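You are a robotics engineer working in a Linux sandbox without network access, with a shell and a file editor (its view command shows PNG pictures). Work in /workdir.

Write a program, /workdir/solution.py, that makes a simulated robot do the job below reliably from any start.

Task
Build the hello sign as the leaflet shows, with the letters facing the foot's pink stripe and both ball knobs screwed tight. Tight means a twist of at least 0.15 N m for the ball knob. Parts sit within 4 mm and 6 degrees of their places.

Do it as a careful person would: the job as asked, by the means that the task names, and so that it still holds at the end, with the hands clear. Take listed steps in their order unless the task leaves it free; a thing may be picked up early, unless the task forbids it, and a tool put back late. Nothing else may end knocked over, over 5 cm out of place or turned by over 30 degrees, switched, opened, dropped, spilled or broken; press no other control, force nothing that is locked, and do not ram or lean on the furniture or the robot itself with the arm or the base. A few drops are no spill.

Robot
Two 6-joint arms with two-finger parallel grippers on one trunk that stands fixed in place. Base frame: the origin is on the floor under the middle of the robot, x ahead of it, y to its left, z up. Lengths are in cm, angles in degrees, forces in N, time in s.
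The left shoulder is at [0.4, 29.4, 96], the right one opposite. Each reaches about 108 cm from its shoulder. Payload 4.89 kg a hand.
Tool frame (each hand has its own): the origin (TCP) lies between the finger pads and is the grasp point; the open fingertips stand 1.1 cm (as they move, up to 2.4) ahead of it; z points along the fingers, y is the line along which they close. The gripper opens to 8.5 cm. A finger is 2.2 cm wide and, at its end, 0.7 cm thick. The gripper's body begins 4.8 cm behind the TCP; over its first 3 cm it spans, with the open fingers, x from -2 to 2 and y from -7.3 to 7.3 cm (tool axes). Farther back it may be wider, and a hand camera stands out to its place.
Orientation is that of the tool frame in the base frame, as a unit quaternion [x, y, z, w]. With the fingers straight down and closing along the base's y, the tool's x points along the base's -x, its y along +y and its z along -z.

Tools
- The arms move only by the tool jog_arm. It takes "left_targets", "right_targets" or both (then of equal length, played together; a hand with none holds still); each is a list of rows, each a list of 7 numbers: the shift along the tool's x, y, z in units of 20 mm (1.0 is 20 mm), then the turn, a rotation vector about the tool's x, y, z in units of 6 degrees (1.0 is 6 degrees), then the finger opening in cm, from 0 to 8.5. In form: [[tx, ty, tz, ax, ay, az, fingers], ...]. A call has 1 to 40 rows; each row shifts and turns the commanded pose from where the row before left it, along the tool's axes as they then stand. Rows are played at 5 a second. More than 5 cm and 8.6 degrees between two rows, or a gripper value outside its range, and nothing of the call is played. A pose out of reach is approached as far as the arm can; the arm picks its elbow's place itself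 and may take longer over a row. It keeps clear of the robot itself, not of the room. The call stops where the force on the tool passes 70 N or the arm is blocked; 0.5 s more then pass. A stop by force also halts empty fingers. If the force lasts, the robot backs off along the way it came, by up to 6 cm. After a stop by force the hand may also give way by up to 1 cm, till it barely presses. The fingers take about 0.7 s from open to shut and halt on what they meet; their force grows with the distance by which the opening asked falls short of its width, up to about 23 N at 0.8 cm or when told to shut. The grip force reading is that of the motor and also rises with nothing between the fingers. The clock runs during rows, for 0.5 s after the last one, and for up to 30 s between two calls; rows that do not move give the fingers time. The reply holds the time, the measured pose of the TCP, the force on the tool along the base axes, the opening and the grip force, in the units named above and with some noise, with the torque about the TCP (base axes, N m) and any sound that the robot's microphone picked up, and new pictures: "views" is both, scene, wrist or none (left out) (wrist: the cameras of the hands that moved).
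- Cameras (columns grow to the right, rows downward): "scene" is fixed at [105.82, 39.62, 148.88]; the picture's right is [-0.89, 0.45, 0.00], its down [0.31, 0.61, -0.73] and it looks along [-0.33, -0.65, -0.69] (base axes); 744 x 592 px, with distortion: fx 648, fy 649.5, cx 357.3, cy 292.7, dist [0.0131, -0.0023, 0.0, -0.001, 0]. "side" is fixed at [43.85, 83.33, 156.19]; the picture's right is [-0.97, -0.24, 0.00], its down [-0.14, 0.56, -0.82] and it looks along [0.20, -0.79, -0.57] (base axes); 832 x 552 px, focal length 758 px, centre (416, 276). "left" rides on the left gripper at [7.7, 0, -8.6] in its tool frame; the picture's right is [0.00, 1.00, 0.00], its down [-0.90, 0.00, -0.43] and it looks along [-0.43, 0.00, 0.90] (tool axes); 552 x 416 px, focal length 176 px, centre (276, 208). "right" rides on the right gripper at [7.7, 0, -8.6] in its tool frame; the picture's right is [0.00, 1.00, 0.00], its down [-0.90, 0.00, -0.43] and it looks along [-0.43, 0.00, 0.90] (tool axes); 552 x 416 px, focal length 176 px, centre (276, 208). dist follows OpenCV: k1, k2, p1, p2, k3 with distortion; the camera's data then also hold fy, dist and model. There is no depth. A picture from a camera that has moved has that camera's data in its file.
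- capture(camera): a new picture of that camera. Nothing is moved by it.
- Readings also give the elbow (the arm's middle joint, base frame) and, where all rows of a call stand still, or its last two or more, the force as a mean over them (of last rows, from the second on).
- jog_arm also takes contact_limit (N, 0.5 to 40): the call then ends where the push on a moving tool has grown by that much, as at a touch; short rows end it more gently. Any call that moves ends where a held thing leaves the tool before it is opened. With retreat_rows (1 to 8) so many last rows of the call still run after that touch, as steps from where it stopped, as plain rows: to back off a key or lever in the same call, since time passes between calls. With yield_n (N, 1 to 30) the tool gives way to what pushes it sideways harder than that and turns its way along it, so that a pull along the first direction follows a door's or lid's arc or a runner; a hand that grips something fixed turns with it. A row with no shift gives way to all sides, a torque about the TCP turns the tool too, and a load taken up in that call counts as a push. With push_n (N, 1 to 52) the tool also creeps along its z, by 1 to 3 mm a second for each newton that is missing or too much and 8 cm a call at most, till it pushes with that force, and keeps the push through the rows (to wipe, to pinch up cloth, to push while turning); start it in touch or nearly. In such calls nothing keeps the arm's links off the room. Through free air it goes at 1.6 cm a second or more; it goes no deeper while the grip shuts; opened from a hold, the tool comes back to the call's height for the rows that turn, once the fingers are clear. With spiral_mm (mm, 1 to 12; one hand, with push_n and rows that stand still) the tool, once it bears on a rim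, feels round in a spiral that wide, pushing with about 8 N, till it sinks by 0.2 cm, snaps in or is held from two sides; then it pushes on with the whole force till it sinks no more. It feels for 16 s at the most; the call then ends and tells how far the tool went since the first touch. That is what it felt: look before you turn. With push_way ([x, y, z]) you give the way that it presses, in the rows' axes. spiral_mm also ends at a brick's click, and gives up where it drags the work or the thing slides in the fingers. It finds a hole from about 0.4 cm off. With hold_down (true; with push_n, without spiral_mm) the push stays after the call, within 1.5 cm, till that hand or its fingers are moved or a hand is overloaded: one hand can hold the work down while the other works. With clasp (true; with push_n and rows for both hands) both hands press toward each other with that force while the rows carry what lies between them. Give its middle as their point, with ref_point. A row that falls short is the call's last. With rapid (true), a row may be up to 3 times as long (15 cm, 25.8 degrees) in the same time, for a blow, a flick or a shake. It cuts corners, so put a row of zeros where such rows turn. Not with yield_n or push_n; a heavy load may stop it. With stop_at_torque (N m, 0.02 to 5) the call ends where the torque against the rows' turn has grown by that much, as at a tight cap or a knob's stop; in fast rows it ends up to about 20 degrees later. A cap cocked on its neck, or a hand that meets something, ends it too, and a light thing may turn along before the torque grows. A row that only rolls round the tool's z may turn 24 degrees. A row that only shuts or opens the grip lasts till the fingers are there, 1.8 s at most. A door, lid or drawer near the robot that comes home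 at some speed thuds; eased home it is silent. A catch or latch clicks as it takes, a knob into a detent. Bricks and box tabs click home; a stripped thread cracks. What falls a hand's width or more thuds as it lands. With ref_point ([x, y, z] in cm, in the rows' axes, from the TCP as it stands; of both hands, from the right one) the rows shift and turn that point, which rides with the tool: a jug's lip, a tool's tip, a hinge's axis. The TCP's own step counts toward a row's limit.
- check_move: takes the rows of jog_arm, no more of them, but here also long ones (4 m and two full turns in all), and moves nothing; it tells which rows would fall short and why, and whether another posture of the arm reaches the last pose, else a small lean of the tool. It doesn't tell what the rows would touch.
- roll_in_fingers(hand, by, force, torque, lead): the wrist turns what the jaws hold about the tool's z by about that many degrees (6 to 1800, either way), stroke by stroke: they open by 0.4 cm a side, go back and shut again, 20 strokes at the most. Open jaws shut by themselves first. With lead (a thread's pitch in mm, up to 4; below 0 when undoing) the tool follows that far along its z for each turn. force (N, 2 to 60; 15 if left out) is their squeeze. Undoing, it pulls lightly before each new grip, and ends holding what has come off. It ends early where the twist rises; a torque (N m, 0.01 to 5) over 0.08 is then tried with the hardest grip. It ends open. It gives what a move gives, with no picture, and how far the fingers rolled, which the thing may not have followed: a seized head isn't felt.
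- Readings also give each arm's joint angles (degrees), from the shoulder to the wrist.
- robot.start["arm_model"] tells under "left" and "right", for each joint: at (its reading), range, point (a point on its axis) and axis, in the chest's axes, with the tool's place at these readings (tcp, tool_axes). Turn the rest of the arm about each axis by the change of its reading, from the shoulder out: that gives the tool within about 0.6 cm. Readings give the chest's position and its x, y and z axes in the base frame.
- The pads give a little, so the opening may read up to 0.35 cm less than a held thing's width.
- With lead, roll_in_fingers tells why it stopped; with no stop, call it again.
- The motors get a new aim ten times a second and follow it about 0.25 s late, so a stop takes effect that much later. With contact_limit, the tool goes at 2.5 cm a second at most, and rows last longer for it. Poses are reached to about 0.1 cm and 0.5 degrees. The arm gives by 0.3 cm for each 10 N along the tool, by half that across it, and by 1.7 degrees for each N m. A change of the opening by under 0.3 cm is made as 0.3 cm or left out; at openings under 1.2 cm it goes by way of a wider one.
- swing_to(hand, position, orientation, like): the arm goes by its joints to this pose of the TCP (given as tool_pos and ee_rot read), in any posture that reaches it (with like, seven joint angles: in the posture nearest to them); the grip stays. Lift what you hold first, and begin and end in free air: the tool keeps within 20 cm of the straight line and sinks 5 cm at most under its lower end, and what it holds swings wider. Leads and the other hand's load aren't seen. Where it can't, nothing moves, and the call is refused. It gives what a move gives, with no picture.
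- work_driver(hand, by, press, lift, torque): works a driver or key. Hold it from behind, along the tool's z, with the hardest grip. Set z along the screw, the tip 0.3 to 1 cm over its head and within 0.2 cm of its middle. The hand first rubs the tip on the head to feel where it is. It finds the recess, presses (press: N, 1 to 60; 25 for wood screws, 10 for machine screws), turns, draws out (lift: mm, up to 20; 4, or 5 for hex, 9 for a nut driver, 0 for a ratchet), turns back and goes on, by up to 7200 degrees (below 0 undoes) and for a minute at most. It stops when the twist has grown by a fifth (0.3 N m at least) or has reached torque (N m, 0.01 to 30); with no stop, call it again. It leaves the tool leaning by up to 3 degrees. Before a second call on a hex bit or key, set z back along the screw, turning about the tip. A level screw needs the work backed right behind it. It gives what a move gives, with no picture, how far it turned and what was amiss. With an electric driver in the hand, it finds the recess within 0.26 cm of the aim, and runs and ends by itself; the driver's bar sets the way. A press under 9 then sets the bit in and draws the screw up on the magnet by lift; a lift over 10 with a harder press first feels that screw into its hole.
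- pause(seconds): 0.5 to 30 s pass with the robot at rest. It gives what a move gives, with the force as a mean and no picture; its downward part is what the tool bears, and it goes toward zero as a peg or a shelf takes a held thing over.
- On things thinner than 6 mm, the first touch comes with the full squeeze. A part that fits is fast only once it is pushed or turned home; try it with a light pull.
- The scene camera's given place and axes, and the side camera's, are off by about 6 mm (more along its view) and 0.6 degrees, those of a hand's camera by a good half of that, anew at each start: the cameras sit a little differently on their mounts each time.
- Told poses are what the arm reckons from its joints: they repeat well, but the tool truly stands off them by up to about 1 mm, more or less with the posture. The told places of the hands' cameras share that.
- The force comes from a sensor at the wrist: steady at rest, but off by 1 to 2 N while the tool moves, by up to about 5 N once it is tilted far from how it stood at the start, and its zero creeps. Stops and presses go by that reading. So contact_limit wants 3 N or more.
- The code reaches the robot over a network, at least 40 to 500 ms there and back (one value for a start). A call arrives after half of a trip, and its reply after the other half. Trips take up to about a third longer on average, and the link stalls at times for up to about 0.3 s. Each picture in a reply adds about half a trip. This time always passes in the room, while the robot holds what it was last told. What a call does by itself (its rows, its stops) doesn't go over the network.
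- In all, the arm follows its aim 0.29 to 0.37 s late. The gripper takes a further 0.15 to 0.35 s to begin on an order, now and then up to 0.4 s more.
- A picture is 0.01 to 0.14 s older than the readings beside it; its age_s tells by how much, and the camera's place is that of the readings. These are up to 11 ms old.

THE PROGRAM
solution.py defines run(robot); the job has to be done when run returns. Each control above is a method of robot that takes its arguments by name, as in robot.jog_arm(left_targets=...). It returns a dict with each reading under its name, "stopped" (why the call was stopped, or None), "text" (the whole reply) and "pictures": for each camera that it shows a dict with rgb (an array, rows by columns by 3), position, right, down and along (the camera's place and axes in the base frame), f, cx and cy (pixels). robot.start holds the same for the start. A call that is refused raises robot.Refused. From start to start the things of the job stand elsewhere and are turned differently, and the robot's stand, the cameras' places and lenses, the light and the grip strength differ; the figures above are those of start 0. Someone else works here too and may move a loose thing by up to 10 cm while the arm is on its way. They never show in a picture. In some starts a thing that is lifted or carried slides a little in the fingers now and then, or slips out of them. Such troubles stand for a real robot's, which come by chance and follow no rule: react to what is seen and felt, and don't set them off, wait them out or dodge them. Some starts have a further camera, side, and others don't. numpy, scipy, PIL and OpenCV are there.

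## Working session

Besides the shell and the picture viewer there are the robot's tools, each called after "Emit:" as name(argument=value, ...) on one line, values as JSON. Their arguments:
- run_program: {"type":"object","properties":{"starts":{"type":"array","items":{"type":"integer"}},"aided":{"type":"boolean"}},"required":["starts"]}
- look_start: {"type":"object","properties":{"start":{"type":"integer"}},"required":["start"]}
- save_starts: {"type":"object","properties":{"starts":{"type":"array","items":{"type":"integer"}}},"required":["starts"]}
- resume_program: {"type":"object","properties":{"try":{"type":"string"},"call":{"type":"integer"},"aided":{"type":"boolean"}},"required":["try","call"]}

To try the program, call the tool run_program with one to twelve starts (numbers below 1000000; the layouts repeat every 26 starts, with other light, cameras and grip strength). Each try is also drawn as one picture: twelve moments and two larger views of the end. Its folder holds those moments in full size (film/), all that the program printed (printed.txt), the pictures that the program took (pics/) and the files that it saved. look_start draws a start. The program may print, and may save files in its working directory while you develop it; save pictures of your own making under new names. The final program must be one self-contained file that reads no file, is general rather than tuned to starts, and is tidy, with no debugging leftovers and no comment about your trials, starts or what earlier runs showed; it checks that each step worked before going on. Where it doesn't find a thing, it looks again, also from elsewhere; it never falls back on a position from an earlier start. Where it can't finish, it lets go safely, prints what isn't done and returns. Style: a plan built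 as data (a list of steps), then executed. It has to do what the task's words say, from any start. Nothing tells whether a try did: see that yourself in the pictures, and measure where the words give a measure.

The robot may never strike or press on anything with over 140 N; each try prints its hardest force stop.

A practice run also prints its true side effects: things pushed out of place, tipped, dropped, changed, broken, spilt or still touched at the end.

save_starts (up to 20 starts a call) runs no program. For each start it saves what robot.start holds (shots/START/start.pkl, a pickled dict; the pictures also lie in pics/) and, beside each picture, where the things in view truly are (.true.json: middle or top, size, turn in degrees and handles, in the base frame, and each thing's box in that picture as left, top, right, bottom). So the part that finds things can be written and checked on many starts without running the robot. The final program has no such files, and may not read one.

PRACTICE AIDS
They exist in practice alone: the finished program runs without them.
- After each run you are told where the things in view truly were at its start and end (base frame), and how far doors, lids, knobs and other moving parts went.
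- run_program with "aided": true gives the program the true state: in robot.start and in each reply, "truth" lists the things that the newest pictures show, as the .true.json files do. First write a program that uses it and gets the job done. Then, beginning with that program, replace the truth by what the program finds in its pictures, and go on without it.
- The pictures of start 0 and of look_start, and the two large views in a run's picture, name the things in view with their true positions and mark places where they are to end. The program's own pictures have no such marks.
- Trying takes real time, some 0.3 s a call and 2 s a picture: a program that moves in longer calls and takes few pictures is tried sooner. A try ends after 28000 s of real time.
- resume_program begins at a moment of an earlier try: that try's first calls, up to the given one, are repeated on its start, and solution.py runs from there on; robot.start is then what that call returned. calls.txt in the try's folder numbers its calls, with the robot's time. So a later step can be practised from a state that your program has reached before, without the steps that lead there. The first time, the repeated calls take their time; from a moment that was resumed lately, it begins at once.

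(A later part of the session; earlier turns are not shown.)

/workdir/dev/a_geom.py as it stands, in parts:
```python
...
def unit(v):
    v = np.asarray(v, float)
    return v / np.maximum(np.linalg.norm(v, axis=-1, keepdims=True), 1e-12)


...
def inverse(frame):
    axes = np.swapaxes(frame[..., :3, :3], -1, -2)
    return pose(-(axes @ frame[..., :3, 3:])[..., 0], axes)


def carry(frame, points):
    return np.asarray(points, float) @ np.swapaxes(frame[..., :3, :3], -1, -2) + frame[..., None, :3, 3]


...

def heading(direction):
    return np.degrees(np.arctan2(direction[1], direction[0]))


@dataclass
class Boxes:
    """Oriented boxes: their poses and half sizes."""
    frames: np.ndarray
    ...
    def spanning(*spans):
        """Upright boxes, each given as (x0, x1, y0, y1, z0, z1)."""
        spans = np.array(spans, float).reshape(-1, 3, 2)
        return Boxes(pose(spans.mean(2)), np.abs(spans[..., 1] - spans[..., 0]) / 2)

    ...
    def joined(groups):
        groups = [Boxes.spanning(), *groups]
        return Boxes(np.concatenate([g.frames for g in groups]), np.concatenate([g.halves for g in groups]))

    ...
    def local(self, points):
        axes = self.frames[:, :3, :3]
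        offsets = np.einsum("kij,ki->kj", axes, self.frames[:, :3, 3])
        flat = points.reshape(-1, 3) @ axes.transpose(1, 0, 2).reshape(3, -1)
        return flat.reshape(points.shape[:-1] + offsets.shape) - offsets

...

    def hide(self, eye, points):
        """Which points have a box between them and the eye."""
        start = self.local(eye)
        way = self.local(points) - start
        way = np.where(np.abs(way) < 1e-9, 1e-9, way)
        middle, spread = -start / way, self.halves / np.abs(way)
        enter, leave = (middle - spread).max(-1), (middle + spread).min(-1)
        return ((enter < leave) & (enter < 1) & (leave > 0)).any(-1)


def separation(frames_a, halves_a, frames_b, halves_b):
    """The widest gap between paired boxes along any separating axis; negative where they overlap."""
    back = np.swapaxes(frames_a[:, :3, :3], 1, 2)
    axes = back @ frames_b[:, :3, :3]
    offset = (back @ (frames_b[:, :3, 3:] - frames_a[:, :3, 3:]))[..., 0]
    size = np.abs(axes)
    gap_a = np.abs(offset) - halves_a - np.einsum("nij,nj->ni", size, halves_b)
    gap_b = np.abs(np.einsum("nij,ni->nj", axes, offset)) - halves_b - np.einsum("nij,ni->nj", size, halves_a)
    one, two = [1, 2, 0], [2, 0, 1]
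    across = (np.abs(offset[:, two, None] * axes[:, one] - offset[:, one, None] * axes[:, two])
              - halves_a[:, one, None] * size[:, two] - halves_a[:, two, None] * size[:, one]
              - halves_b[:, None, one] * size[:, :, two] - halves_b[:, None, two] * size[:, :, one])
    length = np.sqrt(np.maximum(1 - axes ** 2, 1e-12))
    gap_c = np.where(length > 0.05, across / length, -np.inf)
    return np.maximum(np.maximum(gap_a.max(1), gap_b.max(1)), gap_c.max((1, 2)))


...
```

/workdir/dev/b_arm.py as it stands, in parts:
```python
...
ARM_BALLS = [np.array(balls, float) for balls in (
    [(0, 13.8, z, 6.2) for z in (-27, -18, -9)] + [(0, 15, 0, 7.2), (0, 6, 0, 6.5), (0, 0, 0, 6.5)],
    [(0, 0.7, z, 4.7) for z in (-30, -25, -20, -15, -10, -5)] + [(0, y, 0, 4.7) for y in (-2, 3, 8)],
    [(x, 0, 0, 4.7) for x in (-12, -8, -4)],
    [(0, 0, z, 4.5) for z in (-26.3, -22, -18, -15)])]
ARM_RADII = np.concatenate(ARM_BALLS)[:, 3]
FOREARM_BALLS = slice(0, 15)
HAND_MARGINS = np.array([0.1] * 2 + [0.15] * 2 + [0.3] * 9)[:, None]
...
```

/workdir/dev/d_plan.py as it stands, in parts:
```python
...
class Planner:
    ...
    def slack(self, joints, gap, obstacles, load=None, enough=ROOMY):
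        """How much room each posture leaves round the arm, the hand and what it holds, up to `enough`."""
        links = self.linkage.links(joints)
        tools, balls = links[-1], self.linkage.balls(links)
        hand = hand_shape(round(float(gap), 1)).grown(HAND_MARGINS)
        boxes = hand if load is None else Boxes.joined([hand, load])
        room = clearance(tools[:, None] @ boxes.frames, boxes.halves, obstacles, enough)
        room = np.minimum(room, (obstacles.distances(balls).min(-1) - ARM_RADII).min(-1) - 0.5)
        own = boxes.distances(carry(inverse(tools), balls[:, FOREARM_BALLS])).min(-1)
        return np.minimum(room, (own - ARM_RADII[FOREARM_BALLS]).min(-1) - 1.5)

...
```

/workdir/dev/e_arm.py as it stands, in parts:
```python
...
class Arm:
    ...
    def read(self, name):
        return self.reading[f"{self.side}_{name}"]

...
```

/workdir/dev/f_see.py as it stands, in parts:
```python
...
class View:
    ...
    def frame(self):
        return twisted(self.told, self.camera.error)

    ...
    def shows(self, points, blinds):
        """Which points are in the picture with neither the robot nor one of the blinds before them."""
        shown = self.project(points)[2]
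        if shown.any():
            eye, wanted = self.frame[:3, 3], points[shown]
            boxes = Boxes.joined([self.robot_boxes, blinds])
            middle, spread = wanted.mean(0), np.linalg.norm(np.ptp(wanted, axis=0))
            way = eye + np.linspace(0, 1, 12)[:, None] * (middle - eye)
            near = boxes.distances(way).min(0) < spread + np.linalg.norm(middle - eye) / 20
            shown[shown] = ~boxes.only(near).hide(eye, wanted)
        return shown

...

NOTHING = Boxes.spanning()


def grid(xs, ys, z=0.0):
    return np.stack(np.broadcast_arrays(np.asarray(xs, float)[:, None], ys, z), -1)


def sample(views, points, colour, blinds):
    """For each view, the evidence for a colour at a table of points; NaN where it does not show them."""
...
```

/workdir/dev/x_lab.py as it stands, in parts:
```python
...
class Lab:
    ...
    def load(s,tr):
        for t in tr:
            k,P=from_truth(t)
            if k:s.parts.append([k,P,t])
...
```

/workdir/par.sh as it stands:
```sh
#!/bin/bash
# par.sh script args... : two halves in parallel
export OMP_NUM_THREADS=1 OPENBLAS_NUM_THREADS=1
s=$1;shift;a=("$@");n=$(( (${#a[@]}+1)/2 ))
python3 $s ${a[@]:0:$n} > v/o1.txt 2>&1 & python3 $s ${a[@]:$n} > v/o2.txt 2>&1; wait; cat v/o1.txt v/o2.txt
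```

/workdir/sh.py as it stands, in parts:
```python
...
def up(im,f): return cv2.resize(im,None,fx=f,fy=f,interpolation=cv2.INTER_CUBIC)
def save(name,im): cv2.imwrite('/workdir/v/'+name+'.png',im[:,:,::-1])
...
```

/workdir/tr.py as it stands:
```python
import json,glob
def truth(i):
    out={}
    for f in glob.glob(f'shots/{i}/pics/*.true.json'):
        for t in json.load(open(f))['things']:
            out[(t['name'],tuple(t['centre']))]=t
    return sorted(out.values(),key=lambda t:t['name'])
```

```bash
cd /workdir
python3 - <<'E'
import pickle
st=pickle.load(open('/workdir/shots/0/start.pkl','rb'))
for k,v in st['arm_model']['right'].items():print(k,v)
E
cat t3.py | head -70; python3 - <<'E'
exec(open('/workdir/lib.py').read())
from tr import truth
R=pickle.load(open('v/rooms.pkl','rb'))
for i in range(26):
    T=R[i];tr=truth(i);s=''
    for n in ('heart topper','tulip block','sign foot'):
        c=[t for t in tr if t['name']==n]
        if c:s+=' %s %s %4.0f'%(n[:5],carry(inverse(T),np.array([c[0]['centre']]))[0,:2].round(0),(c[0]['yaw']-heading(T[:,0])+180)%360-180)
    print(i,T[:2,3].round(0),round(heading(T[:,0])),s)
E
```

```text
at [-26.46, -14.73, 0.0, 120.21, 105.43, 90.02, -26.38]
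range [[-170.0, 170.0], [-95.0, 112.0], [0.0, 0.0], [2.0, 164.0], [-66.0, 273.0], [-170.0, 170.0], [-175.0, 175.0]]
point [[6.0, -42.0, 0.0], [12.15, -29.65, 0.0], [12.15, -29.65, 0.0], [-3.36, -36.56, 41.1], [30.46, -53.39, 30.64], [36.12, -42.02, 30.64], [45.06, -46.48, 20.63]]
axis [[0.0, 0.0, 1.0], [0.4455, 0.8953, 0.0], [0.0, 0.0, 0.0], [0.4455, 0.8953, 0.0], [-0.4455, -0.8953, 0.0], [-0.8953, 0.4455, 0.0009], [-0.0009, 0.0, -1.0]]
slides [False, False, False, False, False, False, False]
tcp [45.05, -46.48, 6.43]
tool_axes [[-1.0, 0.0014, 0.0009], [0.0014, 1.0, 0.0], [-0.0009, 0.0, -1.0]]
import sh,glob,numpy as np,sys
exec(open('dev/a_geom.py').read()+open('dev/b_arm.py').read()+open('dev/c_kit.py').read()+open('dev/x_truth.py').read())
best={}
runs=[r.split('/')[1] for r in glob.glob('runs/*/shots.pkl')]
for r in runs:
    try: S=sh.load(r)
    except Exception as e: print(r,e);continue
    for s in S:
        if not isinstance(s,dict) or not s['r'].get('truth'):continue
        p=s['pic']
        for t in s['r']['truth']:
            k,P=from_truth(t)
            if k is None or (t['tilt']>3 and k is not TILE):continue
            d=p['position']-P[:3,3];dist=np.linalg.norm(d);c=-(d/dist)@P[:3,1]
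            if k.name=='heart':c=abs(c)
            if k.name=='tulip':c=np.hypot(*(d/dist)[:2])
            z=-d@p['along'];u=-d@p['right']/z*p['f']+p['cx'];v=-d@p['down']/z*p['f']+p['cy']
            if z<0 or not(40<u<500 and 30<v<230):continue
            key=(k.name,str(t.get('colour',t.get('color',''))) if k.name in('tile','tulip') else '')
            best.setdefault(key,[]).append((c*c*p['f']/z,p,P,t))
print(best.keys(),best[list(best)[0]][0][3])
ims=[]
for key,L in best.items():
    L.sort(key=lambda x:-x[0])
    if key[0]=='tile':
        for _,p,P,t in L[:12 if len([k for k in best if k[0]=='tile'])==1 else 3]: ims.append(sh.rect(p,P[:3,3]-.8*P[:3,1],P[:3,0],-P[:3,2],(-4,4),(-3,3),36))
    if key[0]=='heart':
        for _,p,P,t in L[:3]: ims.append(sh.rect(p,P[:3,3],P[:3,0],-P[:3,2],(-4,4),(-5.5,.5),36))
    if key[0]=='tulip':
        for _,p,P,t in L[:3]:
            e=unit(np.cross(Z,p['position']-P[:3,3]));ims.append(sh.rect(p,P[:3,3]+Z*t['size'][2],e,-Z,(-4,4),(-1,5),36))
    if key[0]=='foot':
        for _,p,P,t in L[:3]: ims.append(sh.rect(p,P[:3,3]-4*P[:3,1],P[:3,0],-P[:3,2],(-11,11),(-6,2),13))
sh.save('a',sh.grid(ims,6))
0 [ 60. -61.] 0  heart [9. 9.]  -82 sign  [21. 45.]   12
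1 [ 61. -64.] 0  heart [14.  6.]  -81 sign  [22. 37.]  -89
2 [ 55. -68.] 0  heart [ 9. 10.]  -90 tulip [ 9. 18.]  -90 sign  [23. 38.]   56
3 [ 55. -68.] 0  heart [9. 9.]  -90 sign  [19. 34.] -102
4 [ 66. -58.] 0  heart [7. 5.]  -84 tulip [ 6. 13.]  -84 sign  [23. 42.]  -74
5 [75.  4.] 45  heart [6. 6.]  -91 sign  [21. 35.]  -90
6 [ 56. -64.] 0  heart [ 8. 10.]  -90 tulip [ 9. 18.]  -90 sign  [23. 39.]  -77
7 [ 65. -68.] 0  heart [9. 9.]  -81 sign  [24. 40.]   92
8 [ 65. -60.] 0  heart [10.  7.]  -87 tulip [10. 15.]  -87 sign  [14. 47.]  177
9 [ 56. -64.] 0  heart [8. 8.]  -90 tulip [ 8. 16.]  -90 sign  [16. 42.] -131
10 [ 66. -64.] 0  heart [5. 8.]  -89 tulip [ 4. 17.]  -89 sign  [20. 31.]  -89
11 [ 55. -70.] 0  heart [ 9. 13.]  -77 tulip [ 8. 21.]  -77 sign  [21. 40.]  -90
12 [ 55. -57.] 0  heart [14.  4.]  -85 tulip [13. 12.]  -85 sign  [14. 41.]   46
13 [ 56. -61.] 0  heart [5. 7.]  -93 sign  [20. 32.]  -73
14 [ 65. -59.] 0  heart [9. 7.]  -83 tulip [ 8. 15.]  -83 sign  [13. 43.]   -3
15 [ 55. -61.] 0  heart [5. 8.]  -95 tulip [ 6. 16.]  -95 sign  [24. 39.] -107
16 [ 55. -58.] -1  heart [11.  7.]  -73 tulip [ 9. 14.]  -73 sign  [21. 42.]  -30
17 [ 55. -56.] 0  heart [9. 8.]  -90 tulip [ 9. 16.]  -90 sign  [25. 36.] -112
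18 [  5. -73.] -45  heart [ 6. 13.]  -90 tulip [ 6. 21.]  -90 sign  [21. 35.]  -89
19 [ 55. -63.] -1  heart [ 9. 10.]  -89 tulip [ 9. 18.]  -89 sign  [16. 39.]   30
20 [ 61. -62.] 0  heart [7. 6.]  -85 tulip [ 7. 14.]  -85 sign  [20. 33.]  -92
21 [82.  4.] 45  heart [7. 8.]  -89 sign  [27. 35.]   95
22 [77.  2.] 45  heart [ 9. 11.]  -86 sign  [24. 35.]  -87
23 [ 60. -64.] 0  heart [12. 11.]  -90 tulip [12. 19.]  -90 sign  [21. 36.]  -88
24 [ 65. -57.] 0  heart [8. 8.]  -84 sign  [19. 37.]  -92
25 [ 55. -57.] 0  heart [10.  8.]  -75 tulip [ 8. 16.]  -75 sign  [21. 41.]  -83
```

```bash
cd /workdir
python3 - <<'E'
exec(open('/workdir/lib.py').read())
S=sh.load('016_start0');S2=sh.load('022_start0')
ims=[S[i]['pic']['rgb'] for i in (2,6,5,13)]+[S2[i]['pic']['rgb'] for i in (0,2)]
print([s['name'] for s in S2])
sh.save('a',sh.grid([sh.up(np.uint8(255*(i[40:330,80:470]/255)**.8),1.4) for i in ims],2))
E
```

```text
['pre', 'above', 'pre', 'above', 'pre', 'above', 'k', 'k', 'k', 'k']
```

View /workdir/v/a.png

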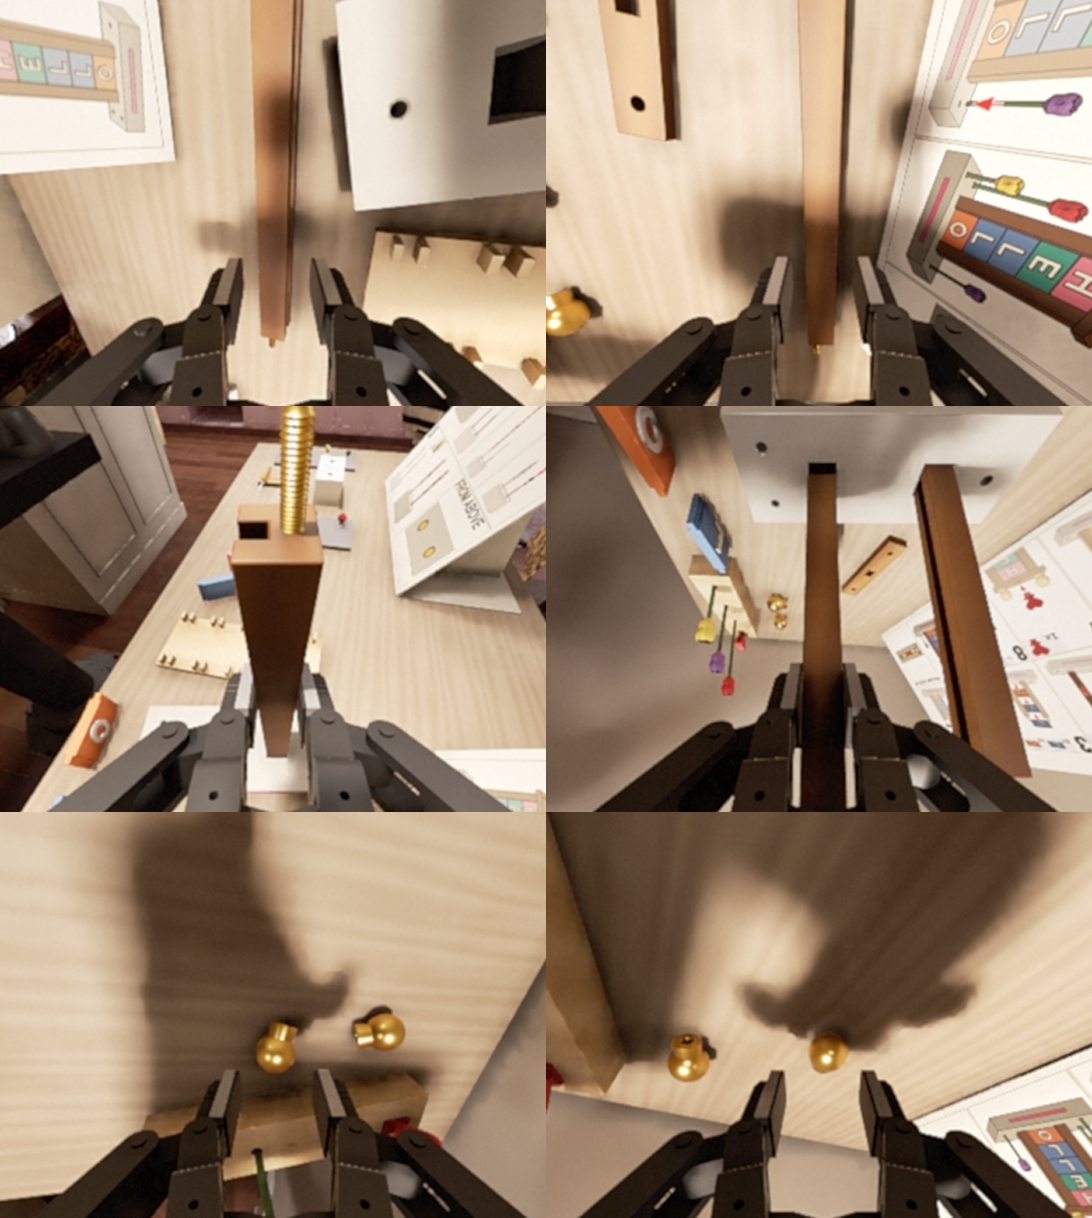

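```bash
cd /workdir && python3 - <<'E'
import re
def sub(f,a,b,n=1):
    s=open(f).read();assert a in s,(f,a);open(f,'w').write(s.replace(a,b,n))
# geometry: faster hide
s=open('dev/a_geom.py').read()
i=s.index('    def hide(self');j=s.index('def separation')
s=s[:i]+'''    def hide(self, eye, points):
        """Which of a list of points have a box between them and the eye."""
        rays, starts = points - eye, self.local(eye)
        along = unit(rays) @ (self.frames[:, :3, 3] - eye).T
        n, k = np.nonzero(along * np.abs(along) > (starts ** 2).sum(1) - (self.halves ** 2).sum(1))
        way = np.einsum("nij,ni->nj", self.frames[k, :3, :3], rays[n])
        way = np.where(np.abs(way) < 1e-9, 1e-9, way)
        middle, spread = -starts[k] / way, self.halves[k] / np.abs(way)
        enter, leave = (middle - spread).max(1), (middle + spread).min(1)
        return np.bincount(n[(enter < leave) & (enter < 1) & (leave > 0)], minlength=len(points)) > 0


NOTHING = Boxes.spanning()


'''+s[j:]
s=s.replace('''def heading(direction):
    return np.degrees(np.arctan2(direction[1], direction[0]))
''','''def heading(direction):
    return np.degrees(np.arctan2(direction[1], direction[0]))


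def grid(xs, ys, z=0.0):
    return np.stack(np.broadcast_arrays(np.asarray(xs, float)[:, None], ys, z), -1)
''')
open('dev/a_geom.py','w').write(s)
f='dev/f_see.py'
sub(f,'''NOTHING = Boxes.spanning()


def grid(xs, ys, z=0.0):
    return np.stack(np.broadcast_arrays(np.asarray(xs, float)[:, None], ys, z), -1)


''','')
s=open(f).read();i=s.index('        if shown.any():');j=s.index('        return shown')
s=s[:i]+'        shown[shown] = ~Boxes.joined([self.robot_boxes, blinds]).hide(self.frame[:3, 3], points[shown])\n'+s[j:]
open(f,'w').write(s)
f='dev/b_arm.py'
sub(f,'''    [(0, 13.8, z, 6.2) for z in (-27, -18, -9)] + [(0, 15, 0, 7.2), (0, 6, 0, 6.5), (0, 0, 0, 6.5)],
    [(0, 0.7, z, 4.7) for z in (-30, -25, -20, -15, -10, -5)] + [(0, y, 0, 4.7) for y in (-2, 3, 8)],
    [(x, 0, 0, 4.7) for x in (-12, -8, -4)],''','''    [(0, 13.8, z, 7.5) for z in (-27, -18, -9, 0)] + [(0, 7, 0, 7.0), (0, 0.7, 0, 7.0)],
    [(0, 0.7, z, 6.8) for z in (-31, -25, -19, -14, -9, -4.5, 0)] + [(0, 8, 0, 4.7)],
    [(x, 0, 0, 4.7) for x in (-12, -8, -4)],''')
sub(f,'FOREARM_BALLS = slice(0, 15)','FOREARM_BALLS = slice(0, 14)')
sub('dev/d_plan.py','.min(-1) - 1.5)','.min(-1) - 0.5)')
E
grep -n "def " dev/f_see.py | head -50; time ./par.sh t9.py 26 27
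```

```text
17:    def boxes(self):
21:    def middle(self):
32:def tone(rgb):
37:def hue(rgb):
44:    def __init__(self, picture, camera, robot_boxes):
56:    def frame(self):
59:    def project(self, points):
72:    def shows(self, points, blinds):
78:    def colours(self, pixels):
82:    def balance(self, points, blinds):
92:    def evidence(self, rgb, colours):
107:    def __init__(self, thing, view, blinds):
126:    def profiles(self, offsets):
130:    def matches(self):
137:    def edges(self, reach):
153:def in_radians(spread):
157:def fit(things, views, blinds, spread, reaches=(6, 4, 2.5, 2), axes=None, cameras=()):
168:    def moments(frame, outline):
198:def agreement(thing, views, blinds):
210:def sample(views, points, colour, blinds):
216:def rises(light, least, most):
223:def find_table(views):
243:def to_table_end(edge, ends, views, bonus=0.0):
250:def guesses(kind, views, table, blinds, area, count=3, cell=0.5):
277:def merit(thing, views, blinds):
282:def likeness(thing, views, blinds):
288:def find_leaflet(views, table):
303:def sharpest(views, thing, blinds, count=6):
308:def differ(kind, a, b):
312:def find(kind, views, table, blinds, area=(-3, 60, -3, 83)):
314:    def fitted(frame, spread, reaches):
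319:    def turned(thing):
26 tab [ 60.46 -63.39] leaf [40.58 30.47] -4.6 [0.75 0.57 0.85] 1.8
    red tulip [ 0.06 -0.15 -0.  ] 7 like 0.42 lead 14 t 0.7
    purple tulip [-0.1  -0.29 -0.05] 7 like 0.44 lead 17 t 0.7
    yellow tulip [-0.09 -0.07 -0.  ] 5 like 0.62 lead 58 t 1.0
    heart [ 0.03 -0.55  0.05] 1 like 0.38 lead 1 t 0.9
    tulip block [-0.06 -0.03 -0.  ] 0 like 0.66 lead 222 t 0.5
    tile holder [-0.1  -0.02  0.05] 0 like 0.70 lead 414 t 0.6
    letter H [-0.14  0.01 -0.  ] 0 like 0.87 lead 43 t 1.4
    letter E [-0.06 -0.03 -0.  ] 0 like 0.81 lead 3 t 1.4
    letter L [-0.09  0.01 -0.  ] 1 like 0.80 lead 10 t 1.3
    letter L [-0.1  -0.05 -0.  ] 180 like 0.94 lead 0 t 1.5
    letter O [-0.07 -0.08 -0.  ] 0 like 0.71 lead 15 t 1.4
    post [-0.04 -0.03 -0.  ] 0 like 0.91 lead 5 t 0.9
    post [-0.11  0.03 -0.  ] 0 like 0.70 lead 20 t 1.0
    rail [-0.03 -0.08 -0.  ] 0 like 0.93 lead 139 t 0.9
    knob [-0.01 -0.15 -0.02] 1 like 0.80 lead 27 t 1.4
    knob [-0.03  0.09  0.53] 75 like 0.61 lead 1 t 1.2
   median [-0.06 -0.04 -0.  ] mad [0.04 0.04 0.  ]
27 tab [ 60.37 -63.42] leaf [39.73 26.09] 5.6 [0.68 0.57 0.82] 1.9
    red tulip [-0.08 -0.17  0.  ] 2 like 0.48 lead 25 t 0.7
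    purple tulip [-0.22 -0.31 -0.05] 1 like 0.62 lead 49 t 0.7
    yellow tulip [-0.13 -0.24  0.  ] 7 like 0.66 lead 63 t 0.9
    heart [-0.18 -0.16  0.05] 5 like 0.55 lead 7 t 0.6
    tulip block [-0.16 -0.15  0.  ] 0 like 0.68 lead 230 t 0.5
    tile holder [-0.03 -0.16  0.05] 0 like 0.69 lead 368 t 0.5
    letter H [-0.07 -0.15  0.  ] 1 like 0.80 lead 24 t 1.2
    letter E [-0.15 -0.2   0.  ] 1 like 0.82 lead 0 t 1.5
    letter L [ 0.03 -0.07  0.  ] 0 like 0.84 lead 60 t 1.4
    letter L [ 0.08 -0.16  0.  ] 1 like 0.79 lead 12 t 1.3
    letter O [ 0.01 -0.11  0.04] 2 like 0.65 lead 28 t 1.6
    post [-0.1  -0.22  0.  ] 0 like 0.83 lead 6 t 0.9
    post [ 0.13 -2.18 -0.3 ] 71 like 0.54 lead 5 t 1.4
    rail [-0.14 -0.19  0.  ] 1 like 0.80 lead 105 t 0.8
    knob [-0.11 -0.26 -0.02] 1 like 0.86 lead 35 t 1.0
    knob [-0.05 -0.1  -0.02] 0 like 0.72 lead 27 t 0.9
   median [-0.09 -0.17  0.  ] mad [0.06 0.04 0.  ]
real	0m19.541s
user	0m36.653s
sys	0m1.098s
```

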